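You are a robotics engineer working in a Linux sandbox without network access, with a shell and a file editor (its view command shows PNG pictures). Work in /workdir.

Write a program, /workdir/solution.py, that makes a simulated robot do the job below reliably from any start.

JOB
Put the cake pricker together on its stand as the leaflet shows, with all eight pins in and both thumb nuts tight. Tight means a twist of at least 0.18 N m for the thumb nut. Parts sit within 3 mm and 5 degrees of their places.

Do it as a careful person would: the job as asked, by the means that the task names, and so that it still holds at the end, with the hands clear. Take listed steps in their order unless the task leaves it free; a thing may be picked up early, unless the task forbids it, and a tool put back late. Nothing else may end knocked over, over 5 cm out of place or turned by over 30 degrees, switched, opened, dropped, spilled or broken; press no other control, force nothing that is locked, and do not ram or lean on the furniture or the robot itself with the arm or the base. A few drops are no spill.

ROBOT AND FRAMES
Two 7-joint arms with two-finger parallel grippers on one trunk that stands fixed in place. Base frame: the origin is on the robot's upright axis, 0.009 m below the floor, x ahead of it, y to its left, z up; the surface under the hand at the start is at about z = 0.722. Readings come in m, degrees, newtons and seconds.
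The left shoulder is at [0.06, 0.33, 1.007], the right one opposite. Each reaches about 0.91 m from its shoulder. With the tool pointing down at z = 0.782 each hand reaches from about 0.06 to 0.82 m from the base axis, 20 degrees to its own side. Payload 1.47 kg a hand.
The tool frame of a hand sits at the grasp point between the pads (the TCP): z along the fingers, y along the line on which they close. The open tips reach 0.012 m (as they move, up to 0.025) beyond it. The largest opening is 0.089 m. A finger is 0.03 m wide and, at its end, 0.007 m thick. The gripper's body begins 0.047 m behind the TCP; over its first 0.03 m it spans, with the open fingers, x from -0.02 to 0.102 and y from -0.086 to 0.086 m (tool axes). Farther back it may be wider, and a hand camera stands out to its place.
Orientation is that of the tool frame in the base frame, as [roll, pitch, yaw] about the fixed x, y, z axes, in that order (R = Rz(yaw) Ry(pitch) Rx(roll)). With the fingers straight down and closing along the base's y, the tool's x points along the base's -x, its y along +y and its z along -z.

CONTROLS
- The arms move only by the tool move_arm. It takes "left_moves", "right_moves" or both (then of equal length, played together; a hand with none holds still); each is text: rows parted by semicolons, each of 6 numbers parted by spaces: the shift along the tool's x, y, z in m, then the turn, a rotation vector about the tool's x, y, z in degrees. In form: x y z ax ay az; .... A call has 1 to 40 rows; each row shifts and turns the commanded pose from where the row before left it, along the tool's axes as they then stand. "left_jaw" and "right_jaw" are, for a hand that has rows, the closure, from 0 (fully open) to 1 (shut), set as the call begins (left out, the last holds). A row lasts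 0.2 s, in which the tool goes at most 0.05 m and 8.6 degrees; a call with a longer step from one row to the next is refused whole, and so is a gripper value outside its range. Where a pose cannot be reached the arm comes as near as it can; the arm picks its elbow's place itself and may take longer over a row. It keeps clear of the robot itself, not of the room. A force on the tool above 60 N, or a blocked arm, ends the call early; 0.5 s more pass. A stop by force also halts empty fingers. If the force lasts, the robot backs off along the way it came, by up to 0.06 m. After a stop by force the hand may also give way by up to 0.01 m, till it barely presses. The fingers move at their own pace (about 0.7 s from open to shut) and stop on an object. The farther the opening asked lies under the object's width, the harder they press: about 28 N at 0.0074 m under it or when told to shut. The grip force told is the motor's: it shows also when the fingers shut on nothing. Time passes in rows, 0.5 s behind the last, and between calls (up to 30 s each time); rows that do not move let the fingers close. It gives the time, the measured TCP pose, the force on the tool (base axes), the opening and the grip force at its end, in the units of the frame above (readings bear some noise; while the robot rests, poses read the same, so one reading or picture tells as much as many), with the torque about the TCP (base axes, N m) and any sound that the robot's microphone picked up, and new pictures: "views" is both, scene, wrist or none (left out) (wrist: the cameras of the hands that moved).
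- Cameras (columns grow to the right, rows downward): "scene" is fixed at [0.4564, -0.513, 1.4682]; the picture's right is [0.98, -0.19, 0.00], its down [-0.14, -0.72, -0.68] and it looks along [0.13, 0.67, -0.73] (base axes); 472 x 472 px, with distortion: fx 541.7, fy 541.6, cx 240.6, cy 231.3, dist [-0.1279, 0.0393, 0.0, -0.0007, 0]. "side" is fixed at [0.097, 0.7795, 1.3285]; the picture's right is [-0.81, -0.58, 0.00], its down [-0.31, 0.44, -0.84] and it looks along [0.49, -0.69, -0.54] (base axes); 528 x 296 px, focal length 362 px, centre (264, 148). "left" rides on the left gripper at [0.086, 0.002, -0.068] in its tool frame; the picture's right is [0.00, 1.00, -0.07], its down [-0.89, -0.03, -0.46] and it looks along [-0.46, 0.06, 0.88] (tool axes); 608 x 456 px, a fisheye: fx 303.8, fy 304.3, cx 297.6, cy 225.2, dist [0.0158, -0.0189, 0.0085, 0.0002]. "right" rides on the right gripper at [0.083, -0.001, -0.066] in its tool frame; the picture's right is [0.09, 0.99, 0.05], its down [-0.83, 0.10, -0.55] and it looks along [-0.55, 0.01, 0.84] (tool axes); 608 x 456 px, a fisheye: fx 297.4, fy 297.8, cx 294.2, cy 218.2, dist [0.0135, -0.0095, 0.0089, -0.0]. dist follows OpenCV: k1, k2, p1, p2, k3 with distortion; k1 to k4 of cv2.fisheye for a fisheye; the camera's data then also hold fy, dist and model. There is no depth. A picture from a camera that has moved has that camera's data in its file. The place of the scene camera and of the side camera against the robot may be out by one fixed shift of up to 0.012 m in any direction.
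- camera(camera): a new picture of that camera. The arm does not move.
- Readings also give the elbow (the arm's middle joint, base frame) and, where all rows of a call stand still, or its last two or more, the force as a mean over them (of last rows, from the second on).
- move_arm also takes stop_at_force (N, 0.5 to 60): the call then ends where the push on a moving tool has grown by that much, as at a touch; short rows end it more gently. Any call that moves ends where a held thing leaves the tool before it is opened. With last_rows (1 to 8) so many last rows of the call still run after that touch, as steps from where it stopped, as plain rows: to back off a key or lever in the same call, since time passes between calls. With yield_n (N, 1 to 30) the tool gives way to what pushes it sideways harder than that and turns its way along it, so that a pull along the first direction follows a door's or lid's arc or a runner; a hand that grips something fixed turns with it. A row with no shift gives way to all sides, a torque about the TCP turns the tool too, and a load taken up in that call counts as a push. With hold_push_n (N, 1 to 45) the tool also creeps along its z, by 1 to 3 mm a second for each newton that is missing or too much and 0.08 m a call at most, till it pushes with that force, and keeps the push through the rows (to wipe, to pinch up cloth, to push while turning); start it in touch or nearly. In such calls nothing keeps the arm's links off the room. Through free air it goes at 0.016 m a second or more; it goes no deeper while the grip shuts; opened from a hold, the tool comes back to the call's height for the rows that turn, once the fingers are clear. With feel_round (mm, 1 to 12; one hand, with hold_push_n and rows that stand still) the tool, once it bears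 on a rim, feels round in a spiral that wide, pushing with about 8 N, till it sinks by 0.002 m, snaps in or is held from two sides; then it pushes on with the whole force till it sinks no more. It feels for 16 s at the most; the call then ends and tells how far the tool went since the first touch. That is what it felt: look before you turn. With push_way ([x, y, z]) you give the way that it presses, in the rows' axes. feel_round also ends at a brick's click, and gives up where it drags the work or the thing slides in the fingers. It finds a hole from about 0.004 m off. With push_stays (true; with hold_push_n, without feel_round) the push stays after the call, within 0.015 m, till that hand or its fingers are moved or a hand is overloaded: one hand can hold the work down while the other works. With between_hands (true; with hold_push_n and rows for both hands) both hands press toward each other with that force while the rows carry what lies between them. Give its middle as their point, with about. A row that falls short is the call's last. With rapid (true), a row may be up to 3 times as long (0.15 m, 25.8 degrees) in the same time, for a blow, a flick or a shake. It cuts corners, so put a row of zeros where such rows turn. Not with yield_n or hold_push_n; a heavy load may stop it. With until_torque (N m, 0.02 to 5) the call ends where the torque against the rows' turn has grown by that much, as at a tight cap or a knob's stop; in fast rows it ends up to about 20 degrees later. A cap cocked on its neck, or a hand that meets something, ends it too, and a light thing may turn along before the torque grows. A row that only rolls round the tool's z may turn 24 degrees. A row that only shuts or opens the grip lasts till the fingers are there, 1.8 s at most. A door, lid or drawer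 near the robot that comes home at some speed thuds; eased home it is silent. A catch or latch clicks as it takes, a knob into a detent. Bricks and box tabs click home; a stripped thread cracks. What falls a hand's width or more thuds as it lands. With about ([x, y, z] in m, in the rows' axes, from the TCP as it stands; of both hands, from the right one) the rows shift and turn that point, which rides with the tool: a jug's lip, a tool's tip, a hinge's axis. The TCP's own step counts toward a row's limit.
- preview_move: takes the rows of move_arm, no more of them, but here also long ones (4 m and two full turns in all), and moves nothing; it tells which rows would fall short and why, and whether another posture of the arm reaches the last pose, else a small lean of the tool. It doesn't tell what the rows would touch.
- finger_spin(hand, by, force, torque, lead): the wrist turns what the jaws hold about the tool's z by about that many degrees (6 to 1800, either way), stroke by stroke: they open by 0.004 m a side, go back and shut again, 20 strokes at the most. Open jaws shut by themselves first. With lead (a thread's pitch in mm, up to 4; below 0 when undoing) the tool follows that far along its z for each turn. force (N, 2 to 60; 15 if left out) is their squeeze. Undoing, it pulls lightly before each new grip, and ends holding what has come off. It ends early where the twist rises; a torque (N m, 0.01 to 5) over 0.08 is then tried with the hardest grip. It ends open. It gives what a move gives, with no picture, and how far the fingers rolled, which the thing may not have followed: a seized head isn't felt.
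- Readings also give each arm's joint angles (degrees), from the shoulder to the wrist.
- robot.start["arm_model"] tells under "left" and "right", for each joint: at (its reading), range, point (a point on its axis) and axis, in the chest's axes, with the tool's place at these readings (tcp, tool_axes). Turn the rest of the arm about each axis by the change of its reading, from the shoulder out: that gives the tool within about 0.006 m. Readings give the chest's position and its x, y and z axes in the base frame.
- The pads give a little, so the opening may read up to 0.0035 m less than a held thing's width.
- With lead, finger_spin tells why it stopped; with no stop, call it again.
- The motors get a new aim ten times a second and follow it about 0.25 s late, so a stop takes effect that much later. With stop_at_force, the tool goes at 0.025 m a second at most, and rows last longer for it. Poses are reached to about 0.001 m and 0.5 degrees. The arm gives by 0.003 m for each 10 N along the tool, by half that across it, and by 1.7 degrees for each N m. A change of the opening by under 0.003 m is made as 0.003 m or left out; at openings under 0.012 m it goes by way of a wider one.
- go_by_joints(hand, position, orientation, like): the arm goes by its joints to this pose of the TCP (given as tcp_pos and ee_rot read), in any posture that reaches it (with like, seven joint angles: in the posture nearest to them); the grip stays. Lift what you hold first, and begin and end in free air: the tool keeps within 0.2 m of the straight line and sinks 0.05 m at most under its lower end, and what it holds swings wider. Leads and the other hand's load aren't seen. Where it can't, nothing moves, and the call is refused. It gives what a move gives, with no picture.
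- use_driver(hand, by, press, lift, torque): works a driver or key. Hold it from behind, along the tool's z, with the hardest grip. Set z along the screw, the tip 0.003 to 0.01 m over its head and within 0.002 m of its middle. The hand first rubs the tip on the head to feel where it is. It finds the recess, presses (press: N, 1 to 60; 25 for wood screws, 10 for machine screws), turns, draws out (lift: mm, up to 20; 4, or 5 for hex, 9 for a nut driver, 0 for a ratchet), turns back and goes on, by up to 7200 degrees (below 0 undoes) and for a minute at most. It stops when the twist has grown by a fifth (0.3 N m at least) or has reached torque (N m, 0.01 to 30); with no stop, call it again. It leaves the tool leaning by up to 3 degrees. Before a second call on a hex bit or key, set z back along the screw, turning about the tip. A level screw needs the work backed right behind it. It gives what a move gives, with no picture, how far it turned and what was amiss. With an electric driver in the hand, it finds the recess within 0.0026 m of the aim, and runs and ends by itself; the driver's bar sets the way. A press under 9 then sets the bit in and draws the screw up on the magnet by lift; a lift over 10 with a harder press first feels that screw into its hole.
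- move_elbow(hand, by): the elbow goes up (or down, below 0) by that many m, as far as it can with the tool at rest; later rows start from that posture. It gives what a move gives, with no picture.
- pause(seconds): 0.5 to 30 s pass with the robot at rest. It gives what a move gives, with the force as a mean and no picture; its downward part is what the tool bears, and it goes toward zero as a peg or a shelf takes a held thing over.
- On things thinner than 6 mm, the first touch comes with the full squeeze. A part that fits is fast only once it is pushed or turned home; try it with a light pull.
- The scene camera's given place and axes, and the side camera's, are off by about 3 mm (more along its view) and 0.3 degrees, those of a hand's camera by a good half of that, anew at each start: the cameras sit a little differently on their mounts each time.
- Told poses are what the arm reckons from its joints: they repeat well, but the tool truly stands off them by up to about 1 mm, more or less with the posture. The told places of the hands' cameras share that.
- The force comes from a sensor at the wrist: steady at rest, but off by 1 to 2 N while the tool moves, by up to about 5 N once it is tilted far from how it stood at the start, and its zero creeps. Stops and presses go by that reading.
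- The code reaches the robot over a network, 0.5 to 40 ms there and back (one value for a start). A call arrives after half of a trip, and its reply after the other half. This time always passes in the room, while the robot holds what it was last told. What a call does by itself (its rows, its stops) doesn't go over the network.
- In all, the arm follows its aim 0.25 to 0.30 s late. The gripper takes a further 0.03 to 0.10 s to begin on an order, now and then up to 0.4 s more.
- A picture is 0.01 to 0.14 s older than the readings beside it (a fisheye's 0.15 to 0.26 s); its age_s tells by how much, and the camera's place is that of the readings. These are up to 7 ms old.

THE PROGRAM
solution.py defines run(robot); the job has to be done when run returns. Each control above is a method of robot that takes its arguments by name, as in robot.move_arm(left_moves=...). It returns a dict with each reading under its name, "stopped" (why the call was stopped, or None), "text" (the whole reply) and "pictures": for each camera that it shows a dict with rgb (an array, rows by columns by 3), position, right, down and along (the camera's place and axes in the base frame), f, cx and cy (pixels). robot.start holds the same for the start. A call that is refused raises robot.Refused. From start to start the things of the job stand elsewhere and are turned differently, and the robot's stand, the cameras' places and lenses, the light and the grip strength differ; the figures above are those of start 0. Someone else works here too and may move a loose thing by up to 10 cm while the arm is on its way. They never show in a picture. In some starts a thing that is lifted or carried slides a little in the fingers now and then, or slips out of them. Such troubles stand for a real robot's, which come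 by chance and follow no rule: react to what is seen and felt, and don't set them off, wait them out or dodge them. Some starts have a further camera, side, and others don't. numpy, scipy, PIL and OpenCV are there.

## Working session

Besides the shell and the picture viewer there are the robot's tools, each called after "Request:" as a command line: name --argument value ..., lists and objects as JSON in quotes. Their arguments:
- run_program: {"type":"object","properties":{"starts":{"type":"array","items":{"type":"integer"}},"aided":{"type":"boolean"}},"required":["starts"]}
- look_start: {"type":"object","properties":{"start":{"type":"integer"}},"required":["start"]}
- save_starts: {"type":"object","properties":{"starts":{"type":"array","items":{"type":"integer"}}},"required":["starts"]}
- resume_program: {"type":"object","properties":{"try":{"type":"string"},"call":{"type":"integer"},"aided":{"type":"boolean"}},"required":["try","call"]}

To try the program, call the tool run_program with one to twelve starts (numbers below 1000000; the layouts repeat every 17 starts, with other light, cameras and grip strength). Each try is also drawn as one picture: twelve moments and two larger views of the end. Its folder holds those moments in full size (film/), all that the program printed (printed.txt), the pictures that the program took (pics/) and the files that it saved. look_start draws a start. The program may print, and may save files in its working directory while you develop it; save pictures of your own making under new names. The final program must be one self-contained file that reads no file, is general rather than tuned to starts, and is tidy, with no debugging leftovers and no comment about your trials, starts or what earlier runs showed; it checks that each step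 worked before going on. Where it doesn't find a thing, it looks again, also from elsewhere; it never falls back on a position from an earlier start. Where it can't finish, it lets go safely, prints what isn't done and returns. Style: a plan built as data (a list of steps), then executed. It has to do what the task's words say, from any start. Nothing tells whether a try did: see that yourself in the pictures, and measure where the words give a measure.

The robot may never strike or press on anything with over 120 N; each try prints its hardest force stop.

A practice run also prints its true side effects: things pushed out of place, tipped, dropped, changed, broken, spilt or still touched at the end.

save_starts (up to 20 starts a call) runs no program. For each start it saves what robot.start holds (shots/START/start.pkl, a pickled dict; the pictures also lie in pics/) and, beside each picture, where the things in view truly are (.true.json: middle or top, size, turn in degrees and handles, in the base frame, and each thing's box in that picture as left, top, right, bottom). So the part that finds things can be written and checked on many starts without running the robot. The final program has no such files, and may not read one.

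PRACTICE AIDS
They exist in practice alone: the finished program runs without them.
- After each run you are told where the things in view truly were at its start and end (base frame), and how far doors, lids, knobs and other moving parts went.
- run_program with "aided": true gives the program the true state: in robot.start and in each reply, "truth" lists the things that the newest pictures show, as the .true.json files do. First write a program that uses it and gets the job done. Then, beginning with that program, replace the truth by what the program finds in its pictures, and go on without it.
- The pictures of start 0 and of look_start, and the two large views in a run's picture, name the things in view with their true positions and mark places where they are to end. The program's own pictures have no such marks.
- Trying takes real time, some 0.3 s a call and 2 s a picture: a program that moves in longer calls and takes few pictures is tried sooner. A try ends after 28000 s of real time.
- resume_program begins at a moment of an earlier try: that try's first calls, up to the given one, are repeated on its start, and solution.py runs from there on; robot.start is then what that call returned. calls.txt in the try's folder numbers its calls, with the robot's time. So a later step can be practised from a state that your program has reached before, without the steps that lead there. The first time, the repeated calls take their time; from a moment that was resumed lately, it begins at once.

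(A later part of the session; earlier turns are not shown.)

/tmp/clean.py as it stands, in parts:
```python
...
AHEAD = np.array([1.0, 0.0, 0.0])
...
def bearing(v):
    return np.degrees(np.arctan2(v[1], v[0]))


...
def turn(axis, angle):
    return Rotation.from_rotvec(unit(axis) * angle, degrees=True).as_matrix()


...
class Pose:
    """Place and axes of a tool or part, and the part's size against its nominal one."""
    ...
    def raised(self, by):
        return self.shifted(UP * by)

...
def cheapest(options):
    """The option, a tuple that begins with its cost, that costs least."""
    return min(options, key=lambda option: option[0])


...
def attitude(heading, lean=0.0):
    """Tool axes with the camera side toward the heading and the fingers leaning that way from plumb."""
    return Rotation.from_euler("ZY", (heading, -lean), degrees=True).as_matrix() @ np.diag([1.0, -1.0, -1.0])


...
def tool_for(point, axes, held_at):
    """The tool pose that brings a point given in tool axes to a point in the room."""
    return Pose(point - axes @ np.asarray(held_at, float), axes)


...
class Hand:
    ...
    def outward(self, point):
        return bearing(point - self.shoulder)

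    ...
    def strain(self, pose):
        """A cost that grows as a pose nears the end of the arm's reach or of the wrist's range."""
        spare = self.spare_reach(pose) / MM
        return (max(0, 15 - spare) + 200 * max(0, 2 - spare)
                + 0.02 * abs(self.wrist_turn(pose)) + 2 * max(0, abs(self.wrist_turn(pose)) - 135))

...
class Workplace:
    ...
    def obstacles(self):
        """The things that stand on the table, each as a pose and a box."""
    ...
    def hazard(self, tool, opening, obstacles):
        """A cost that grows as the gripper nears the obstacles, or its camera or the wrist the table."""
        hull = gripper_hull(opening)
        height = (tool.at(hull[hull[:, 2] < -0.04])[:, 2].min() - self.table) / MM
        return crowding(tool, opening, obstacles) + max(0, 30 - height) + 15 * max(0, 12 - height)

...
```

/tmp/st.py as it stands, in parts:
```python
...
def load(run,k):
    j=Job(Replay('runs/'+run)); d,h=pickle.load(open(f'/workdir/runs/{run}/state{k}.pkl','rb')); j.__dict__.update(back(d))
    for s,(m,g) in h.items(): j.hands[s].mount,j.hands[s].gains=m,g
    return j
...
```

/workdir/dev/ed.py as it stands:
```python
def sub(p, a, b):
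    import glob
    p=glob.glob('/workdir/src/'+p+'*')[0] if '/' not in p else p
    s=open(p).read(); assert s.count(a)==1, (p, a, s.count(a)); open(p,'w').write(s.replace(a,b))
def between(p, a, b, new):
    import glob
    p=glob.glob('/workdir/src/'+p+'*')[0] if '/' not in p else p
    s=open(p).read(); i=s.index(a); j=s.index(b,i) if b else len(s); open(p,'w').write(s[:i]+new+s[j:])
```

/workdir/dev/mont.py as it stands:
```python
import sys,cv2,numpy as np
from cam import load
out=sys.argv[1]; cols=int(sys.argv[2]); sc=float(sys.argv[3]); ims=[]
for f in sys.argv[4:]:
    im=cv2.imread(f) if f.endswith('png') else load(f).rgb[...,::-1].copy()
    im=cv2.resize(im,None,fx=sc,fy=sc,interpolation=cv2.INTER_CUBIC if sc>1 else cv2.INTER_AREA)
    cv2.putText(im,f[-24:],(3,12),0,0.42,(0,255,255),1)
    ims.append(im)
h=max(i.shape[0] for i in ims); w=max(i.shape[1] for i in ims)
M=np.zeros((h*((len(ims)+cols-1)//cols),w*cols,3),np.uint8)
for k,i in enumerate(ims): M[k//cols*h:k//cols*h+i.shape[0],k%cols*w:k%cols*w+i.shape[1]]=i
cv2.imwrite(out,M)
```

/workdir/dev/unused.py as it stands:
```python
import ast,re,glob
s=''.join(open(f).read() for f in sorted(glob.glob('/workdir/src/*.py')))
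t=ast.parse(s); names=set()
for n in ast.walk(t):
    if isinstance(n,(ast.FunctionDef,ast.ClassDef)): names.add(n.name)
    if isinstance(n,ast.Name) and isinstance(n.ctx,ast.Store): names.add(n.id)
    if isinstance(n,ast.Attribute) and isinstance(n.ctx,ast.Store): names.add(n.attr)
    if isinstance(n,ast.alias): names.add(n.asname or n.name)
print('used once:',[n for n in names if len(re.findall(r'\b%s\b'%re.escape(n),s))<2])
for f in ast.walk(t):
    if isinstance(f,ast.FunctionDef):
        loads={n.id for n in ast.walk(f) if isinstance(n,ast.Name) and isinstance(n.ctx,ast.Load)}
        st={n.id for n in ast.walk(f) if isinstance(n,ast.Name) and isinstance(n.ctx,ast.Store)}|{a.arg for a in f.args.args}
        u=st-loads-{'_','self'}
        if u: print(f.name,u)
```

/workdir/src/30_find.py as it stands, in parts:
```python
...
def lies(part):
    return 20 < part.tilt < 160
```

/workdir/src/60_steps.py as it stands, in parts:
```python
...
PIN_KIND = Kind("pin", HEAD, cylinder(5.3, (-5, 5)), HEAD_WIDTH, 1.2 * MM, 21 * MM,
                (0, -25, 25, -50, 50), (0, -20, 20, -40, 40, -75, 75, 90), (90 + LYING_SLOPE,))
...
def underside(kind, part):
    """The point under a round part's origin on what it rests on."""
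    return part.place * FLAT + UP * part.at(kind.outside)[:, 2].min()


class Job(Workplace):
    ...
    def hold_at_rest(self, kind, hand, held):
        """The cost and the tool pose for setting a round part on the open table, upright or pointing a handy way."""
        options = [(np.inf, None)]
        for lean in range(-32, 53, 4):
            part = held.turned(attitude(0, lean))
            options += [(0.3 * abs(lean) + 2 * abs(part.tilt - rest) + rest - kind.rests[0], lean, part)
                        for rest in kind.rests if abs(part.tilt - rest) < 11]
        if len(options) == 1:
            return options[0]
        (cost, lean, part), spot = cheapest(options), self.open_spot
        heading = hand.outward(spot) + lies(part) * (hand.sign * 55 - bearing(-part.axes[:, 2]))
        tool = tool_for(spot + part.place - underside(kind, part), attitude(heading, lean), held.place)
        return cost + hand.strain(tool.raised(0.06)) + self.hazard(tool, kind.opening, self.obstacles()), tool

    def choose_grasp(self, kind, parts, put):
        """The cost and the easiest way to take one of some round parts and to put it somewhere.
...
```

```bash
cd /workdir/dev; python3 - <<'EOF'
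from ed import *
sub('60','''        (cost, lean, part), spot = cheapest(options), self.open_spot
        heading = hand.outward(spot) + lies(part) * (hand.sign * 55 - bearing(-part.axes[:, 2]))
        tool = tool_for(spot + part.place - underside(kind, part), attitude(heading, lean), held.place)
        return cost + hand.strain(tool.raised(0.06)) + self.hazard(tool, kind.opening, self.obstacles()), tool
''','''        (cost, lean, part), spot, options = cheapest(options), self.open_spot, []
        heading = hand.outward(spot) + lies(part) * (hand.sign * 55 - bearing(-part.axes[:, 2]))
        for swing in (0, 45):
            axes = attitude(heading + hand.sign * swing, lean)
            tool = tool_for(spot + part.place - underside(kind, part), axes, held.place)
            risk = hand.strain(tool.raised(0.06)) + self.hazard(tool, kind.opening, self.obstacles())
            options.append((cost + 0.4 * swing + risk, tool))
        return cheapest(options)
''')
EOF
cd ..; cat dev/st.py
```

```text
import sys,pickle,re,time; sys.path.insert(0,'/workdir/dev')
from lib import *
import glob
exec(''.join(open(f).read() for f in sorted(glob.glob('/workdir/src/*.py'))))
def back(x):
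    if isinstance(x, tuple) and x and isinstance(x[0], str) and x[0] == 'POSE': return Pose(*x[1:])
    if isinstance(x, tuple) and x and isinstance(x[0], str) and x[0] == 'LAYER': return [l for l in (STAND_LAYER, PLATE_LAYER, COVER_LAYER) if l.name == x[1]][0]
    if isinstance(x, dict): return {a: back(b) for a, b in x.items()}
    if isinstance(x, (list, tuple)): return type(x)(back(b) for b in x)
    return x
def load(run,k):
    j=Job(Replay('runs/'+run)); d,h=pickle.load(open(f'/workdir/runs/{run}/state{k}.pkl','rb')); j.__dict__.update(back(d))
    for s,(m,g) in h.items(): j.hands[s].mount,j.hands[s].gains=m,g
    return j
if __name__=='__main__':
  for d in sorted(glob.glob('/workdir/runs/04[57]_start*')):
    run=d.split('/')[-1]; j=load(run,14); j.attempt=0; out=[]
    for n in (0,1):
        stud=j.stud(n); w=j.nearest_hand(stud); h=j.other_hand(w)
        w.aim=pinch(stud,20,0,NUT_WIDTH).raised(0.0035)
        t0=time.time(); gate,near,tool=j.way_to_foot(h,w); t0=time.time()-t0
        sw=KDTree(np.vstack([w.aim.turned(turn(UP,-a)).at(gripper_hull(0.04)) for a in range(0,78,7)]))
        pl=np.array([.4,.56*h.sign,j.table+.28]); h.aim=Pose(pl,attitude(h.outward(pl))); h.reply=dict(h.reply); h.reply[h.side+'_joint angles']=[0]*7; way=[h.path([gate],.04)]; h.aim=gate; way+=[h.path([near],.02)]; h.aim=near; way+=[h.path([tool],.02)]
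        out.append('%s x%4.0f h%3.0f l%2.0f spare%4.0f clr%3.0f gaps%s %.1fs'%(h.side[0],1000*j.stand.local(tool.at((-.015,0,.025)))[0],tool_heading(tool.axes),180-tool.tilt,1000*h.spare_reach(tool),1000*clearance(tool.at(gripper_hull(0)),j.obstacles()),[int(1000*sw.query([p.at(gripper_hull(0)) for p in ps])[0].min()) for ps in way],t0))
    print(run[9:].rjust(2),' | '.join(out))
```

```bash
cd /workdir; cat > dev/e10.py <<'EOF'
from st import *
for run in ('053_start63','053_start58','053_start56','053_start60'):
    j=load(run,9); j.tried=[]
    for pl in ((.422,.312),(.5,0.),(.52,.3)):
        part=Pose((*pl,j.table+.004),turn(AHEAD,180),j.size); t=time.time()
        c,g=j.choose_grasp(PIN_KIND,[part],partial(j.hold_at_rest,PIN_KIND))
        print(run,pl,round(c),g and (g.hand.side,round(g.heading),g.lean),'%.1fs'%(time.time()-t))
EOF
python3 dev/e10.py
```

```text
053_start63 (0.422, 0.312) 207 ('right', 61, 52) 1.1s
053_start63 (0.5, 0.0) 208 ('left', -62, 52) 1.1s
053_start63 (0.52, 0.3) 207 ('left', -4, 52) 0.9s
053_start58 (0.422, 0.312) 203 ('left', -3, 52) 1.1s
053_start58 (0.5, 0.0) 204 ('left', -62, 52) 1.3s
053_start58 (0.52, 0.3) 204 ('left', -4, 52) 0.9s
053_start56 (0.422, 0.312) 206 ('left', -3, 52) 1.1s
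053_start56 (0.5, 0.0) 206 ('left', -62, 52) 1.2s
053_start56 (0.52, 0.3) 206 ('left', -4, 52) 0.9s
053_start60 (0.422, 0.312) 186 ('left', -3, 52) 1.0s
053_start60 (0.5, 0.0) 187 ('left', -62, 52) 1.2s
053_start60 (0.52, 0.3) 186 ('left', -4, 52) 0.8s
```

```bash
cd /workdir; cat src/*.py > solution.py; cp solution.py dev/bak/v8.py; python3 dev/unused.py; awk 'length>120' solution.py | wc -l; grep -n "open(\|pickle\|truth\|start [0-9]" solution.py; python3 -m pyflakes solution.py
```

```text
used once: []
0
python3.13: No module named pyflakes
```

Request:
run_program --starts '[100,101,102,103,104,105,106,107,108,109]'

```text
start 100: the program ran to its end; ended at 1264 s after 397 calls; force stops 0; side effects: none; picture: runs/055_start100/film.png
truly, at the start (base frame, m): pricker stand middle [0.708, 0.057, 0.749], turned -102.0 degrees; pin plate middle [0.686, 0.346, 0.749], turned 96.0 degrees; pricker pin middle [0.682, -0.179, 0.752], turned 16.0 degrees; pricker pin middle [0.685, -0.218, 0.752], turned 16.0 degrees; pricker pin middle [0.677, -0.273, 0.752], turned -17.0 degrees; pricker pin middle [0.631, -0.144, 0.752], turned 43.0 degrees; pricker pin middle [0.634, -0.183, 0.752], turned -68.0 degrees; pricker pin middle [0.637, -0.221, 0.752], turned -86.0 degrees; pricker pin middle [0.624, -0.267, 0.752], turned -41.0 degrees; pricker cover middle [0.777, 0.3, 0.756], turned -105.0 degrees; thumb nut middle [0.602, -0.286, 0.728], turned -23.0 degrees; thumb nut middle [0.588, -0.148, 0.728], turned 167.0 degrees; pin board middle [0.655, -0.2, 0.742], turned -86.0 degrees
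truly, at the end (base frame, m): pricker stand middle [0.708, 0.056, 0.749], turned -103.0 degrees; pin plate middle [0.708, 0.057, 0.789], turned 76.0 degrees; pricker pin middle [0.734, 0.095, 0.76], turned 31.0 degrees; pricker pin middle [0.702, 0.103, 0.76], turned -29.0 degrees; pricker pin middle [0.714, 0.011, 0.76], turned -12.0 degrees; pricker pin middle [0.727, 0.067, 0.76], turned -14.0 degrees; pricker cover middle [0.708, 0.056, 0.815], turned -104.0 degrees; thumb nut middle [0.693, -0.007, 0.805], turned 140.0 degrees; thumb nut middle [0.724, 0.12, 0.805], turned -80.0 degrees
Could not put pin 4 into the back row: the right hand was stopped: stopped in row 13 (right hand): the held thing left the tool; the commanded pose is now the measured one.
Could not put the cover on the pins: the left hand was stopped: stopped in row 8 (left hand): the held thing left the tool; the commanded pose is now the measured one.
Thumb nut 1 took a twist of 0.29 N m.
Thumb nut 2 took a twist of 0.30 N m.
The cake pricker is put together.

start 101: the program ran to its end; ended at 1038 s after 294 calls; force stops 0; side effects: none; picture: runs/055_start101/film.png
truly, at the start (base frame, m): pricker stand middle [0.622, 0.081, 0.811], turned -104.0 degrees; pin plate middle [0.596, 0.361, 0.813], turned 81.0 degrees; pricker pin middle [0.64, -0.104, 0.815], turned 120.0 degrees; pricker pin middle [0.634, -0.143, 0.815], turned 174.0 degrees; pricker pin middle [0.628, -0.182, 0.815], turned -99.0 degrees; pricker pin middle [0.623, -0.222, 0.815], turned -98.0 degrees; pricker pin middle [0.591, -0.096, 0.815], turned -33.0 degrees; pricker pin middle [0.585, -0.136, 0.815], turned -3.0 degrees; pricker pin middle [0.579, -0.175, 0.815], turned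 79.0 degrees; pricker pin middle [0.573, -0.215, 0.815], turned -98.0 degrees; pricker cover middle [0.692, 0.378, 0.82], turned 96.0 degrees; thumb nut middle [0.724, -0.013, 0.784], turned -98.0 degrees; thumb nut middle [0.844, -0.208, 0.784], turned -100.0 degrees; pin board middle [0.602, -0.158, 0.805], turned -98.0 degrees; plate board middle [0.66, 0.374, 0.787], turned -87.0 degrees
truly, at the end (base frame, m): pricker stand middle [0.622, 0.082, 0.811], turned -105.0 degrees; pin plate middle [0.622, 0.082, 0.85], turned -105.0 degrees; pricker cover middle [0.623, 0.082, 0.875], turned 75.0 degrees; thumb nut middle [0.64, 0.147, 0.865], turned 160.0 degrees; thumb nut middle [0.605, 0.017, 0.865], turned 150.0 degrees; plate board middle [0.66, 0.374, 0.787], turned -87.0 degrees
Thumb nut 1 took a twist of 0.34 N m.
Thumb nut 2 took a twist of 0.32 N m.
The cake pricker is put together.

start 102: the program ran to its end; ended at 1049 s after 328 calls; force stops 0; side effects: none; picture: runs/055_start102/film.png
truly, at the start (base frame, m): pricker stand middle [0.663, 0.136, 0.756], turned -92.0 degrees; pin plate middle [0.57, 0.444, 0.759], turned -79.0 degrees; pricker pin middle [0.657, -0.078, 0.759], turned -112.0 degrees; pricker pin middle [0.651, -0.117, 0.759], turned -154.0 degrees; pricker pin middle [0.646, -0.156, 0.759], turned 66.0 degrees; pricker pin middle [0.64, -0.196, 0.759], turned -154.0 degrees; pricker pin middle [0.608, -0.071, 0.759], turned -34.0 degrees; pricker pin middle [0.603, -0.11, 0.759], turned -162.0 degrees; pricker pin middle [0.597, -0.149, 0.759], turned 38.0 degrees; pricker pin middle [0.591, -0.189, 0.759], turned -157.0 degrees; pricker cover middle [0.679, 0.432, 0.765], turned 92.0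 degrees; thumb nut middle [0.766, -0.02, 0.729], turned 30.0 degrees; thumb nut middle [0.697, -0.158, 0.737], turned 77.0 degrees; pin board middle [0.619, -0.133, 0.75], turned -98.0 degrees
truly, at the end (base frame, m): pricker stand middle [0.665, 0.139, 0.756], turned -94.0 degrees; pin plate middle [0.666, 0.139, 0.793], turned 86.0 degrees; pricker cover middle [0.666, 0.138, 0.816], turned 86.0 degrees; thumb nut middle [0.67, 0.206, 0.807], turned -120.0 degrees; thumb nut middle [0.661, 0.071, 0.807], turned -41.0 degrees; plate board middle [0.616, 0.437, 0.733], turned -86.0 degrees
Could not put the pin plate on the stand: the left hand was stopped: stopped in row 8 (left hand): the held thing left the tool; the commanded pose is now the measured one.
Could not put pin 3 into the front row: the right hand was stopped: stopped in row 12 (right hand): the held thing left the tool; the commanded pose is now the measured one.
Thumb nut 1 took a twist of 0.36 N m.
Thumb nut 2 took a twist of 0.30 N m.
The cake pricker is put together.

start 103: the program ran to its end; ended at 1065 s after 340 calls; force stops 0; side effects: none; picture: runs/055_start103/film.png
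truly, at the start (base frame, m): pricker stand middle [0.637, 0.162, 0.733], turned -95.0 degrees; pin plate middle [0.534, 0.414, 0.733], turned 85.0 degrees; pricker pin middle [0.66, -0.036, 0.736], turned 124.0 degrees; pricker pin middle [0.671, -0.073, 0.736], turned 149.0 degrees; pricker pin middle [0.683, -0.11, 0.736], turned 168.0 degrees; pricker pin middle [0.694, -0.147, 0.736], turned 26.0 degrees; pricker pin middle [0.613, -0.05, 0.736], turned -172.0 degrees; pricker pin middle [0.625, -0.087, 0.736], turned 168.0 degrees; pricker pin middle [0.636, -0.124, 0.736], turned 73.0 degrees; pricker pin middle [0.648, -0.161, 0.736], turned -73.0 degrees; pricker cover middle [0.637, 0.408, 0.739], turned 103.0 degrees; thumb nut middle [0.737, -0.15, 0.713], turned 46.0 degrees; thumb nut middle [0.695, -0.045, 0.713], turned -156.0 degrees; pin board middle [0.649, -0.1, 0.727], turned -73.0 degrees; plate board middle [0.582, 0.399, 0.707], turned -83.0 degrees
truly, at the end (base frame, m): pricker stand middle [0.636, 0.164, 0.733], turned -97.0 degrees; pin plate middle [0.636, 0.164, 0.771], turned -97.0 degrees; pricker cover middle [0.636, 0.165, 0.795], turned 83.0 degrees; thumb nut middle [0.644, 0.23, 0.786], turned 103.0 degrees; thumb nut middle [0.628, 0.099, 0.786], turned -136.0 degrees; plate board middle [0.582, 0.399, 0.707], turned -83.0 degrees
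Could not put pin 4 into the front row: the right hand was stopped: stopped in row 14 (right hand): the held thing left the tool; the commanded pose is now the measured one.
Thumb nut 1 took a twist of 0.30 N m.
Thumb nut 2 took a twist of 0.28 N m.
The cake pricker is put together.

start 104: the program ran to its end; ended at 963 s after 314 calls; force stops 0; side effects: none; picture: runs/055_start104/film.png
truly, at the start (base frame, m): pricker stand middle [0.605, 0.206, 0.716], turned -87.0 degrees; pin plate middle [0.48, 0.489, 0.718], turned -134.0 degrees; pricker pin middle [0.6, 0.021, 0.72], turned 117.0 degrees; pricker pin middle [0.601, -0.017, 0.72], turned 108.0 degrees; pricker pin middle [0.602, -0.055, 0.72], turned 24.0 degrees; pricker pin middle [0.619, -0.078, 0.72], turned 146.0 degrees; pricker pin middle [0.553, 0.02, 0.72], turned -89.0 degrees; pricker pin middle [0.553, -0.018, 0.72], turned 139.0 degrees; pricker pin middle [0.554, -0.056, 0.72], turned 78.0 degrees; pricker pin middle [0.539, -0.107, 0.72], turned 83.0 degrees; pricker cover middle [0.563, 0.455, 0.724], turned 58.0 degrees; thumb nut middle [0.7, 0.135, 0.688], turned -69.0 degrees; thumb nut middle [0.655, -0.258, 0.688], turned 81.0 degrees; pin board middle [0.573, -0.037, 0.71], turned -89.0 degrees
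truly, at the end (base frame, m): pricker stand middle [0.605, 0.206, 0.716], turned -87.0 degrees; pin plate middle [0.605, 0.207, 0.756], turned 93.0 degrees; pricker pin middle [0.59, 0.191, 0.728], turned 52.0 degrees; pricker pin middle [0.586, 0.249, 0.728], turned -51.0 degrees; pricker pin middle [0.588, 0.22, 0.728], turned 45.0 degrees; pricker pin middle [0.619, 0.25, 0.728], turned 138.0 degrees; pricker cover middle [0.605, 0.206, 0.781], turned 93.0 degrees; thumb nut middle [0.602, 0.272, 0.771], turned -15.0 degrees; thumb nut middle [0.609, 0.142, 0.771], turned 122.0 degrees; plate board middle [0.526, 0.478, 0.691], turned -116.0 degrees
Could not put pin 2 into the front row: the left hand was stopped: stopped in row 6 (left hand): the held thing left the tool; the commanded pose is now the measured one.
Thumb nut 1 took a twist of 0.31 N m.
Thumb nut 2 took a twist of 0.38 N m.
The cake pricker is put together.

start 105: the program ran to its end; ended at 1054 s after 344 calls; force stops 0; side effects: none; picture: runs/055_start105/film.png
truly, at the start (base frame, m): pricker stand middle [0.678, 0.174, 0.827], turned -96.0 degrees; pin plate middle [0.52, 0.491, 0.828], turned 65.0 degrees; pricker pin middle [0.662, -0.055, 0.83], turned -79.0 degrees; pricker pin middle [0.67, -0.095, 0.83], turned 37.0 degrees; pricker pin middle [0.677, -0.136, 0.83], turned -120.0 degrees; pricker pin middle [0.692, -0.193, 0.83], turned 83.0 degrees; pricker pin middle [0.595, -0.074, 0.83], turned -112.0 degrees; pricker pin middle [0.619, -0.105, 0.83], turned -110.0 degrees; pricker pin middle [0.608, -0.146, 0.83], turned 139.0 degrees; pricker pin middle [0.634, -0.185, 0.83], turned -152.0 degrees; pricker cover middle [0.643, 0.484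, 0.835], turned 88.0 degrees; thumb nut middle [0.896, -0.264, 0.796], turned 30.0 degrees; thumb nut middle [0.725, -0.051, 0.805], turned 87.0 degrees; pin board middle [0.643, -0.121, 0.82], turned -79.0 degrees
truly, at the end (base frame, m): pricker stand middle [0.678, 0.174, 0.827], turned -97.0 degrees; pin plate middle [0.678, 0.174, 0.869], turned -97.0 degrees; pricker cover middle [0.679, 0.173, 0.896], turned 83.0 degrees; thumb nut middle [0.669, 0.105, 0.885], turned -135.0 degrees; thumb nut middle [0.687, 0.243, 0.885], turned -119.0 degrees; plate board middle [0.588, 0.486, 0.799], turned -92.0 degrees
Thumb nut 1 took a twist of 0.32 N m.
Thumb nut 2 took a twist of 0.34 N m.
The cake pricker is put together.

start 106: the program ran to its end; ended at 1164 s after 365 calls; force stops 0; side effects: none; picture: runs/055_start106/film.png
truly, at the start (base frame, m): pricker stand middle [0.663, 0.175, 0.825], turned -86.0 degrees; pin plate middle [0.644, 0.447, 0.828], turned -84.0 degrees; pricker pin middle [0.648, -0.022, 0.829], turned -106.0 degrees; pricker pin middle [0.653, -0.064, 0.829], turned -126.0 degrees; pricker pin middle [0.658, -0.107, 0.829], turned 50.0 degrees; pricker pin middle [0.663, -0.15, 0.829], turned 26.0 degrees; pricker pin middle [0.594, -0.028, 0.829], turned -83.0 degrees; pricker pin middle [0.6, -0.071, 0.829], turned 129.0 degrees; pricker pin middle [0.605, -0.114, 0.829], turned -59.0 degrees; pricker pin middle [0.594, -0.176, 0.829], turned -128.0 degrees; pricker cover middle [0.764, 0.453, 0.835], turned -79.0 degrees; thumb nut middle [0.801, 0.08, 0.797], turned -146.0 degrees; thumb nut middle [0.794, -0.061, 0.797], turned 103.0 degrees; pin board middle [0.624, -0.09, 0.819],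 turned -83.0 degrees
truly, at the end (base frame, m): pricker stand middle [0.663, 0.176, 0.825], turned -86.0 degrees; pin plate middle [0.663, 0.177, 0.866], turned 94.0 degrees; pricker pin middle [0.646, 0.16, 0.837], turned 78.0 degrees; pricker pin middle [0.641, 0.224, 0.837], turned -11.0 degrees; pricker pin middle [0.643, 0.192, 0.837], turned 119.0 degrees; pricker cover middle [0.663, 0.177, 0.892], turned -87.0 degrees; thumb nut middle [0.658, 0.25, 0.882], turned -122.0 degrees; thumb nut middle [0.668, 0.104, 0.882], turned 133.0 degrees; plate board middle [0.698, 0.453, 0.8], turned -84.0 degrees
Could not put pin 1 into the back row: the left hand did not get a proper hold of the pin.
Thumb nut 1 took a twist of 0.34 N m.
Thumb nut 2 took a twist of 0.31 N m.
The cake pricker is put together.

start 107: the program ran to its end; ended at 1111 s after 378 calls; force stops 0; side effects: none; picture: runs/055_start107/film.png
truly, at the start (base frame, m): pricker stand middle [0.646, 0.298, 0.734], turned -81.0 degrees; pin plate middle [0.565, 0.557, 0.735], turned 76.0 degrees; pricker pin middle [0.665, 0.142, 0.737], turned -95.0 degrees; pricker pin middle [0.676, 0.089, 0.737], turned -50.0 degrees; pricker pin middle [0.679, 0.052, 0.737], turned 156.0 degrees; pricker pin middle [0.681, 0.015, 0.737], turned 48.0 degrees; pricker pin middle [0.627, 0.124, 0.737], turned -86.0 degrees; pricker pin middle [0.63, 0.086, 0.737], turned -126.0 degrees; pricker pin middle [0.632, 0.049, 0.737], turned -24.0 degrees; pricker pin middle [0.618, 0.013, 0.737], turned -67.0 degrees; pricker cover middle [0.654, 0.571, 0.739], turned 77.0 degrees; thumb nut middle [0.756, -0.07, 0.706], turned 41.0 degrees; thumb nut middle [0.882, 0.136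, 0.706], turned 11.0 degrees; plate board middle [0.613, 0.545, 0.708], turned -85.0 degrees; pricker leaflet middle [0.856, 0.379, 0.818], turned -90.0 degrees; pin board middle [0.649, 0.069, 0.727], turned -86.0 degrees
truly, at the end (base frame, m): pricker stand middle [0.65, 0.291, 0.734], turned -83.0 degrees; pin plate middle [0.65, 0.292, 0.773], turned -83.0 degrees; pricker pin middle [0.661, 0.335, 0.745], turned -70.0 degrees; pricker pin middle [0.629, 0.331, 0.745], turned 173.0 degrees; pricker pin middle [0.632, 0.303, 0.745], turned 93.0 degrees; pricker pin middle [0.636, 0.275, 0.745], turned -67.0 degrees; pricker pin middle [0.64, 0.248, 0.745], turned 19.0 degrees; pricker pin middle [0.664, 0.307, 0.745], turned -35.0 degrees; pricker cover middle [0.65, 0.291, 0.798], turned 98.0 degrees; thumb nut middle [0.642, 0.354, 0.788], turned -121.0 degrees; thumb nut middle [0.658, 0.229, 0.788], turned -119.0 degrees; plate board middle [0.613, 0.544, 0.708], turned -85.0 degrees
Could not put pin 3 into the front row: no pin is to be seen within reach.
Could not screw on thumb nut 1: the left hand did not reach its pose.
Thumb nut 1 took a twist of 0.31 N m.
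Thumb nut 2 took a twist of 0.28 N m.
The cake pricker is put together.

start 108: the program ran to its end; ended at 917 s after 299 calls; force stops 0; side effects: none; picture: runs/055_start108/film.png
truly, at the start (base frame, m): pricker stand middle [0.63, 0.051, 0.811], turned -83.0 degrees; pin plate middle [0.548, 0.41, 0.812], turned 79.0 degrees; pricker pin middle [0.641, -0.157, 0.814], turned -81.0 degrees; pricker pin middle [0.65, -0.195, 0.814], turned -28.0 degrees; pricker pin middle [0.66, -0.233, 0.814], turned -147.0 degrees; pricker pin middle [0.584, -0.13, 0.814], turned -91.0 degrees; pricker pin middle [0.593, -0.169, 0.814], turned 9.0 degrees; pricker pin middle [0.603, -0.207, 0.814], turned -53.0 degrees; pricker pin middle [0.612, -0.245, 0.814], turned -105.0 degrees; pricker cover middle [0.673, 0.426, 0.819], turned 84.0 degrees; thumb nut middle [0.764, 0.04, 0.784], turned 121.0 degrees; thumb nut middle [0.653, -0.395, 0.784], turned -110.0 degrees; pin board middle [0.617, -0.183, 0.805], turned -76.0 degrees
truly, at the end (base frame, m): pricker stand middle [0.629, 0.052, 0.811], turned -82.0 degrees; pin plate middle [0.629, 0.052, 0.849], turned -83.0 degrees; pricker pin middle [0.651, 0.011, 0.822], turned -72.0 degrees; pricker pin middle [0.618, 0.006, 0.822], turned 10.0 degrees; pricker pin middle [0.606, 0.094, 0.822], turned 22.0 degrees; pricker pin middle [0.61, 0.065, 0.822], turned -37.0 degrees; pricker pin middle [0.614, 0.035, 0.822], turned -68.0 degrees; pricker cover middle [0.629, 0.053, 0.874], turned 97.0 degrees; thumb nut middle [0.621, 0.118, 0.864], turned 61.0 degrees; thumb nut middle [0.638, -0.014, 0.864], turned -160.0 degrees; plate board middle [0.625, 0.41, 0.786], turned -92.0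 degrees
Thumb nut 1 took a twist of 0.29 N m.
Thumb nut 2 took a twist of 0.31 N m.
The cake pricker is put together.

start 109: the program ran to its end; ended at 1192 s after 423 calls; force stops 0; side effects: none; picture: runs/055_start109/film.png
truly, at the start (base frame, m): pricker stand middle [0.613, 0.169, 0.743], turned -87.0 degrees; pin plate middle [0.535, 0.411, 0.743], turned -96.0 degrees; pricker pin middle [0.657, -0.013, 0.746], turned -29.0 degrees; pricker pin middle [0.66, -0.052, 0.746], turned 122.0 degrees; pricker pin middle [0.664, -0.09, 0.746], turned -19.0 degrees; pricker pin middle [0.667, -0.147, 0.746], turned 144.0 degrees; pricker pin middle [0.608, -0.017, 0.746], turned -160.0 degrees; pricker pin middle [0.596, -0.077, 0.746], turned 3.0 degrees; pricker pin middle [0.615, -0.095, 0.746], turned 121.0 degrees; pricker pin middle [0.619, -0.133, 0.746], turned -85.0 degrees; pricker cover middle [0.642, 0.433, 0.749], turned 78.0 degrees; thumb nut middle [0.596, -0.208, 0.715], turned -69.0 degrees; thumb nut middle [0.735, 0.077, 0.715], turned 133.0 degrees; pin board middle [0.633, -0.074, 0.736], turned -85.0 degrees; plate board middle [0.59, 0.403, 0.717], turned -85.0 degrees
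truly, at the end (base frame, m): pricker stand middle [0.612, 0.168, 0.743], turned -87.0 degrees; pin plate middle [0.612, 0.167, 0.782], turned -88.0 degrees; pricker pin middle [0.594, 0.181, 0.754], turned 108.0 degrees; pricker pin middle [0.596, 0.152, 0.754], turned -21.0 degrees; pricker pin middle [0.628, 0.182, 0.754], turned 165.0 degrees; pricker pin middle [0.626, 0.212, 0.754], turned 28.0 degrees; pricker pin middle [0.593, 0.21, 0.754], turned 173.0 degrees; pricker pin middle [0.597, 0.123, 0.754], turned -73.0 degrees; pricker cover middle [0.612, 0.167, 0.806], turned 93.0 degrees; thumb nut middle [0.615, 0.101, 0.797], turned 48.0 degrees; thumb nut middle [0.609, 0.233, 0.797], turned -65.0 degrees; plate board middle [0.59, 0.403, 0.717], turned -85.0 degrees
Could not put the pin plate on the stand: the left hand was stopped: stopped in row 12 (left hand): the held thing left the tool; the commanded pose is now the measured one.
Could not put the cover on the pins: the left hand was stopped: stopped in row 5 (left hand): the held thing left the tool; the commanded pose is now the measured one.
Thumb nut 1 took a twist of 0.30 N m.
Thumb nut 2 took a twist of 0.31 N m.
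The cake pricker is put together.
```

```bash
cd /workdir; cat > dev/ver.py <<'EOF'
import sys,glob,cv2,numpy as np
ims=[]
for d in sorted(glob.glob(f'runs/{sys.argv[1]}_*')):
    best=None
    for f in sorted(glob.glob(d+'/pics/*.png'))[::-1]:
        im=cv2.imread(f); b,g,r=[im[...,k].astype(float) for k in range(3)]
        m=((r>1.7*g)&(r>1.5*b)&(g<1.25*b+5)&(r>70)).astype(np.uint8)
        n,_,st,c=cv2.connectedComponentsWithStats(m); ok=(st[1:,4]>90)&(st[1:,4]<900)
        if ok.sum()>=8: best=(f,im,c[1:][ok].mean(0)); break
    f,im,c=best
    t=cv2.getRectSubPix(im,(300,220),tuple(map(float,c)))
    cv2.putText(t,d[9:]+' '+f[-14:-4].strip('/s'),(3,12),0,0.45,(0,255,255),1); ims.append(t)
while len(ims)%4: ims.append(ims[0]*0)
cv2.imwrite('/tmp/m.png',np.vstack([np.hstack(ims[i:i+4]) for i in range(0,len(ims),4)]))
EOF
python3 dev/ver.py 055; ls runs/055_start107/film
```

```text
00_0s.png
01_37s.png
02_78s.png
03_107s.png
04_157s.png
05_219s.png
06_306s.png
07_424s.png
08_592s.png
09_734s.png
10_937s.png
11_1111s.png
Traceback (most recent call last):
  File "/workdir/dev/ver.py", line 10, in <module>
    f,im,c=best
    ^^^^^^
TypeError: cannot unpack non-iterable NoneType object
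```

View /tmp/m.png

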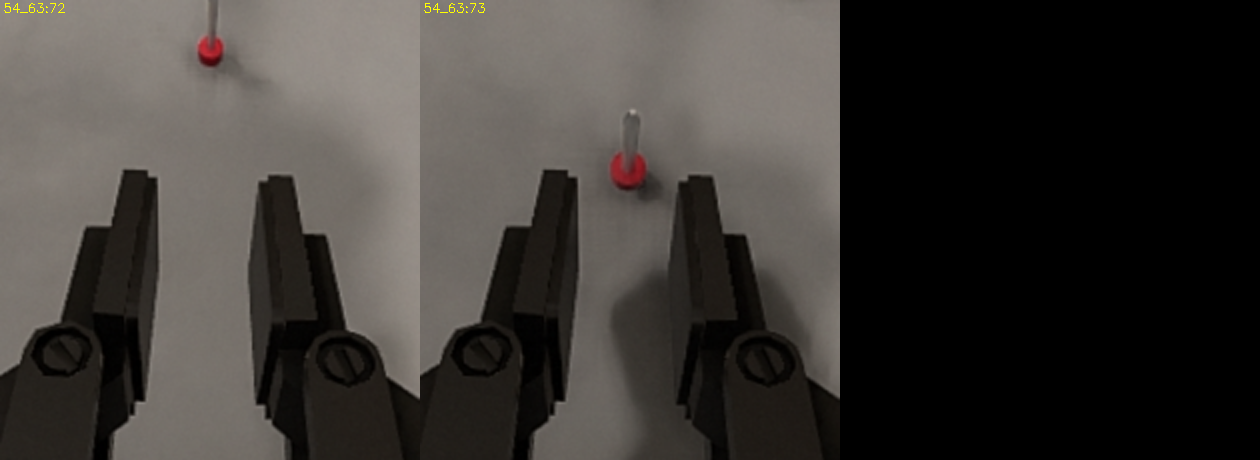

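View /workdir/runs/055_start107/film.png

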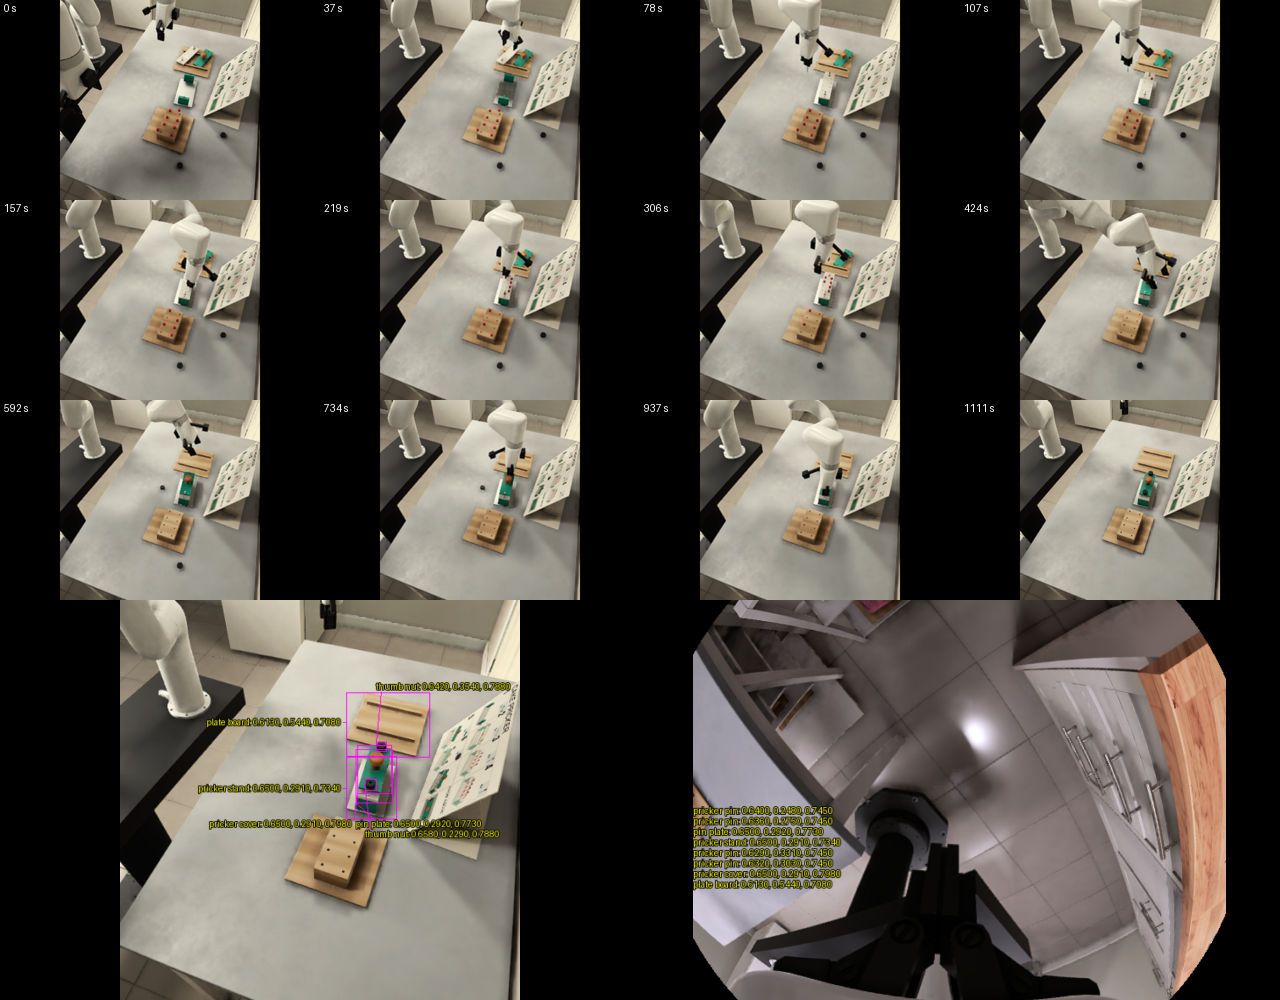

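```bash
cd /workdir; for d in runs/055_*; do echo -n "$(ls $d/pics | grep -c png) "; done; ls runs/055_start100 runs/055_start100/pics | head -20 | tr '\n' ' '
```

```text
116 79 95 91 94 81 107 132 79 96 runs/055_start100: calls.txt film film.png pics printed.txt solution.py  runs/055_start100/pics: 000_left.json 000_left.png 000_right.json 000_right.png 000_scene.json 000_scene.png 000_side.json 000_side.png 007_right.json 007_right.png 008_right.json 
```

```bash
cd /workdir; sed -i 's/m=((r>1.7\*g).*astype(np.uint8)/m=((r>1.9*g)\&(r>1.4*b)\&(r>60)\&(g<1.5*b+5)).astype(np.uint8)/; s/st\[1:,4\]>90/st[1:,4]>70/' dev/ver.py; python3 dev/ver.py 055 && echo ok
```

```text
Traceback (most recent call last):
  File "/workdir/dev/ver.py", line 10, in <module>
    f,im,c=best
    ^^^^^^
TypeError: cannot unpack non-iterable NoneType object
```

```bash
cd /workdir; cat > dev/ver.py <<'EOF'
import sys,glob,cv2,numpy as np
ims=[]
for d in sorted(glob.glob(f'runs/{sys.argv[1]}_*')):
    c_=[]
    for f in sorted(glob.glob(d+'/pics/*.png'),key=lambda f:int(f.split('/')[-1].split('_')[0])):
        im=cv2.imread(f); b,g,r=[im[...,k].astype(float) for k in range(3)]
        m=((r>1.6*g)&(r>1.3*b)&(r>60)&(g<1.25*b+5)).astype(np.uint8)
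        n,_,st,c=cv2.connectedComponentsWithStats(m); ok=(st[1:,4]>60)&(st[1:,4]<900)
        if ok.sum()>=8: c_.append((f,im,np.median(c[1:][ok],0)))
    if not c_: print('none',d); continue
    f,im,c=c_[-1]
    t=cv2.getRectSubPix(im,(300,220),tuple(map(float,c)))
    cv2.putText(t,d[9:]+' '+f.split('/')[-1],(3,12),0,0.45,(255,0,0),1); ims.append(t)
while len(ims)%4: ims.append(ims[0]*0)
cv2.imwrite('/tmp/m.png',np.vstack([np.hstack(ims[i:i+4]) for i in range(0,len(ims),4)]))
EOF
python3 dev/ver.py 055 && echo ok
```

```text
none runs/055_start104
none runs/055_start109
ok
```

View /tmp/m.png

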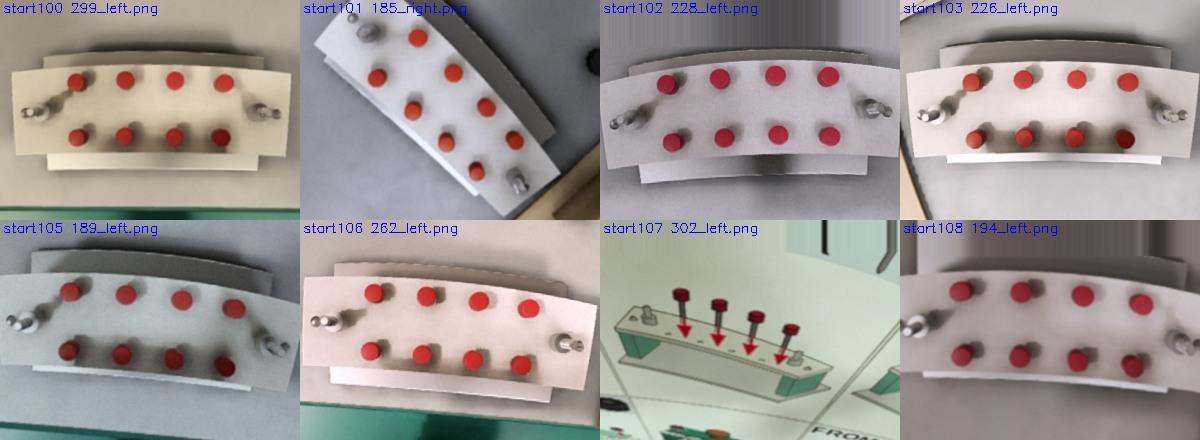

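```bash
cd /workdir; ls runs/055_start104/pics | grep png | tr '\n' ' ' | sed 's/.png//g'; echo; ls runs/055_start109/pics | grep png | tr '\n' ' '| sed 's/.png//g'; python3 -c "
import cv2,glob
print({cv2.imread(f).shape for f in glob.glob('runs/055_start104/pics/*.png')})"
```

```text
000_left 000_right 000_scene 000_side 007_right 008_right 013_left 014_left 015_left 020_left 021_left 025_right 027_right 031_right 032_right 036_left 038_left 039_left 046_left 047_left 054_left 056_left 062_left 063_left 071_left 072_left 078_left 080_left 087_left 088_left 094_left 095_left 103_left 104_left 110_left 111_left 119_left 120_left 126_left 127_left 134_left 135_left 145_right 146_right 150_left 151_left 152_left 156_right 157_right 158_right 159_right 162_left 164_left 171_left 172_left 183_left 184_left 190_left 191_left 198_left 199_left 204_left 205_left 212_left 213_left 214_left 220_left 221_left 226_left 227_left 228_left 229_left 231_left 232_left 233_left 240_left 252_left 253_left 265_right 266_right 267_right 268_right 269_right 270_right 278_right 279_right 280_right 283_right 298_left 299_left 308_left 309_left 331_left 332_left 
000_left 000_right 000_scene 000_side 007_right 008_right 013_left 014_left 015_left 017_left 024_left 025_left 029_right 031_right 032_right 036_left 037_left 039_left 041_left 042_left 043_left 064_right 065_right 069_left 070_left 071_left 077_left 079_left 085_left 086_left 092_left 093_left 103_left 107_right 112_right 114_right 121_right 124_left 130_left 131_left 138_left 139_left 145_left 146_left 154_left 155_left 161_left 162_left 169_left 170_left 175_left 176_left 183_left 184_left 185_left 191_left 192_left 199_left 202_right 207_right 208_right 219_right 224_left 225_left 231_left 234_right 236_right 239_left 240_left 241_left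 247_left 248_left 253_left 254_left 255_left 256_left 257_left 258_left 260_left 267_left 285_left 286_left 297_right 298_right 299_right 300_right 301_right 302_right 309_right 416_left 417_left 418_left 427_left 428_left 449_left 450_left {(296, 528, 3), (456, 608, 3), (472, 472, 3)}
```

```bash
cd /workdir; ls runs/055_start107/pics | grep png | tr '\n' ' '| sed 's/.png//g' | cut -c650-1100; python3 dev/mont.py /tmp/m.png 4 0.52 runs/055_start104/pics/{221,226,227,228}_left.png runs/055_start109/pics/{240,241,247,248}_left.png
```

```text
_left 209_left 210_left 211_left 217_left 218_left 223_left 224_left 226_left 227_left 228_left 229_left 230_left 231_left 244_left 246_left 247_left 248_left 249_left 250_left 263_left 264_left 265_left 266_left 267_left 268_left 276_left 290_right 291_right 294_left 295_left 296_left 297_left 298_left 299_left 301_left 302_left 303_left 306_right 307_right 308_right 309_right 310_right 313_left 315_left 322_left 334_left 335_left 344_left 345_le
```

View /tmp/m.png

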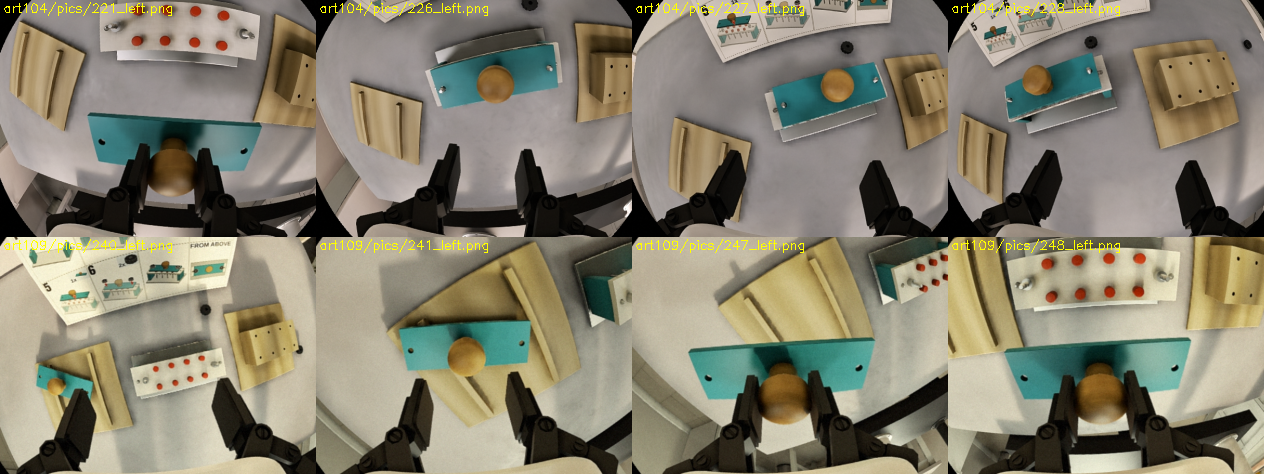

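```bash
cd /workdir; python3 - <<'EOF'
import cv2,numpy as np,glob
ims=[]
for s in range(100,110):
    im=cv2.imread(f'runs/055_start{s}/pics/014_left.png')
    if im is None: im=cv2.imread(sorted(glob.glob(f'runs/055_start{s}/pics/01*_left.png'))[1])
    t=cv2.resize(im[0:200,60:560],None,fx=0.85,fy=0.85,interpolation=cv2.INTER_AREA); cv2.putText(t,str(s),(3,14),0,0.5,(0,0,255),2); ims.append(t)
for f in ('218_left','224_left'):
    im=cv2.imread(f'runs/055_start107/pics/{f}.png'); t=cv2.resize(im[0:200,60:560],None,fx=0.85,fy=0.85,interpolation=cv2.INTER_AREA); cv2.putText(t,'107 '+f,(3,14),0,0.5,(0,0,255),2); ims.append(t)
cv2.imwrite('/tmp/m.png',np.vstack([np.hstack(ims[i:i+3]) for i in range(0,12,3)]))
EOF
```

```text
(no output)
```

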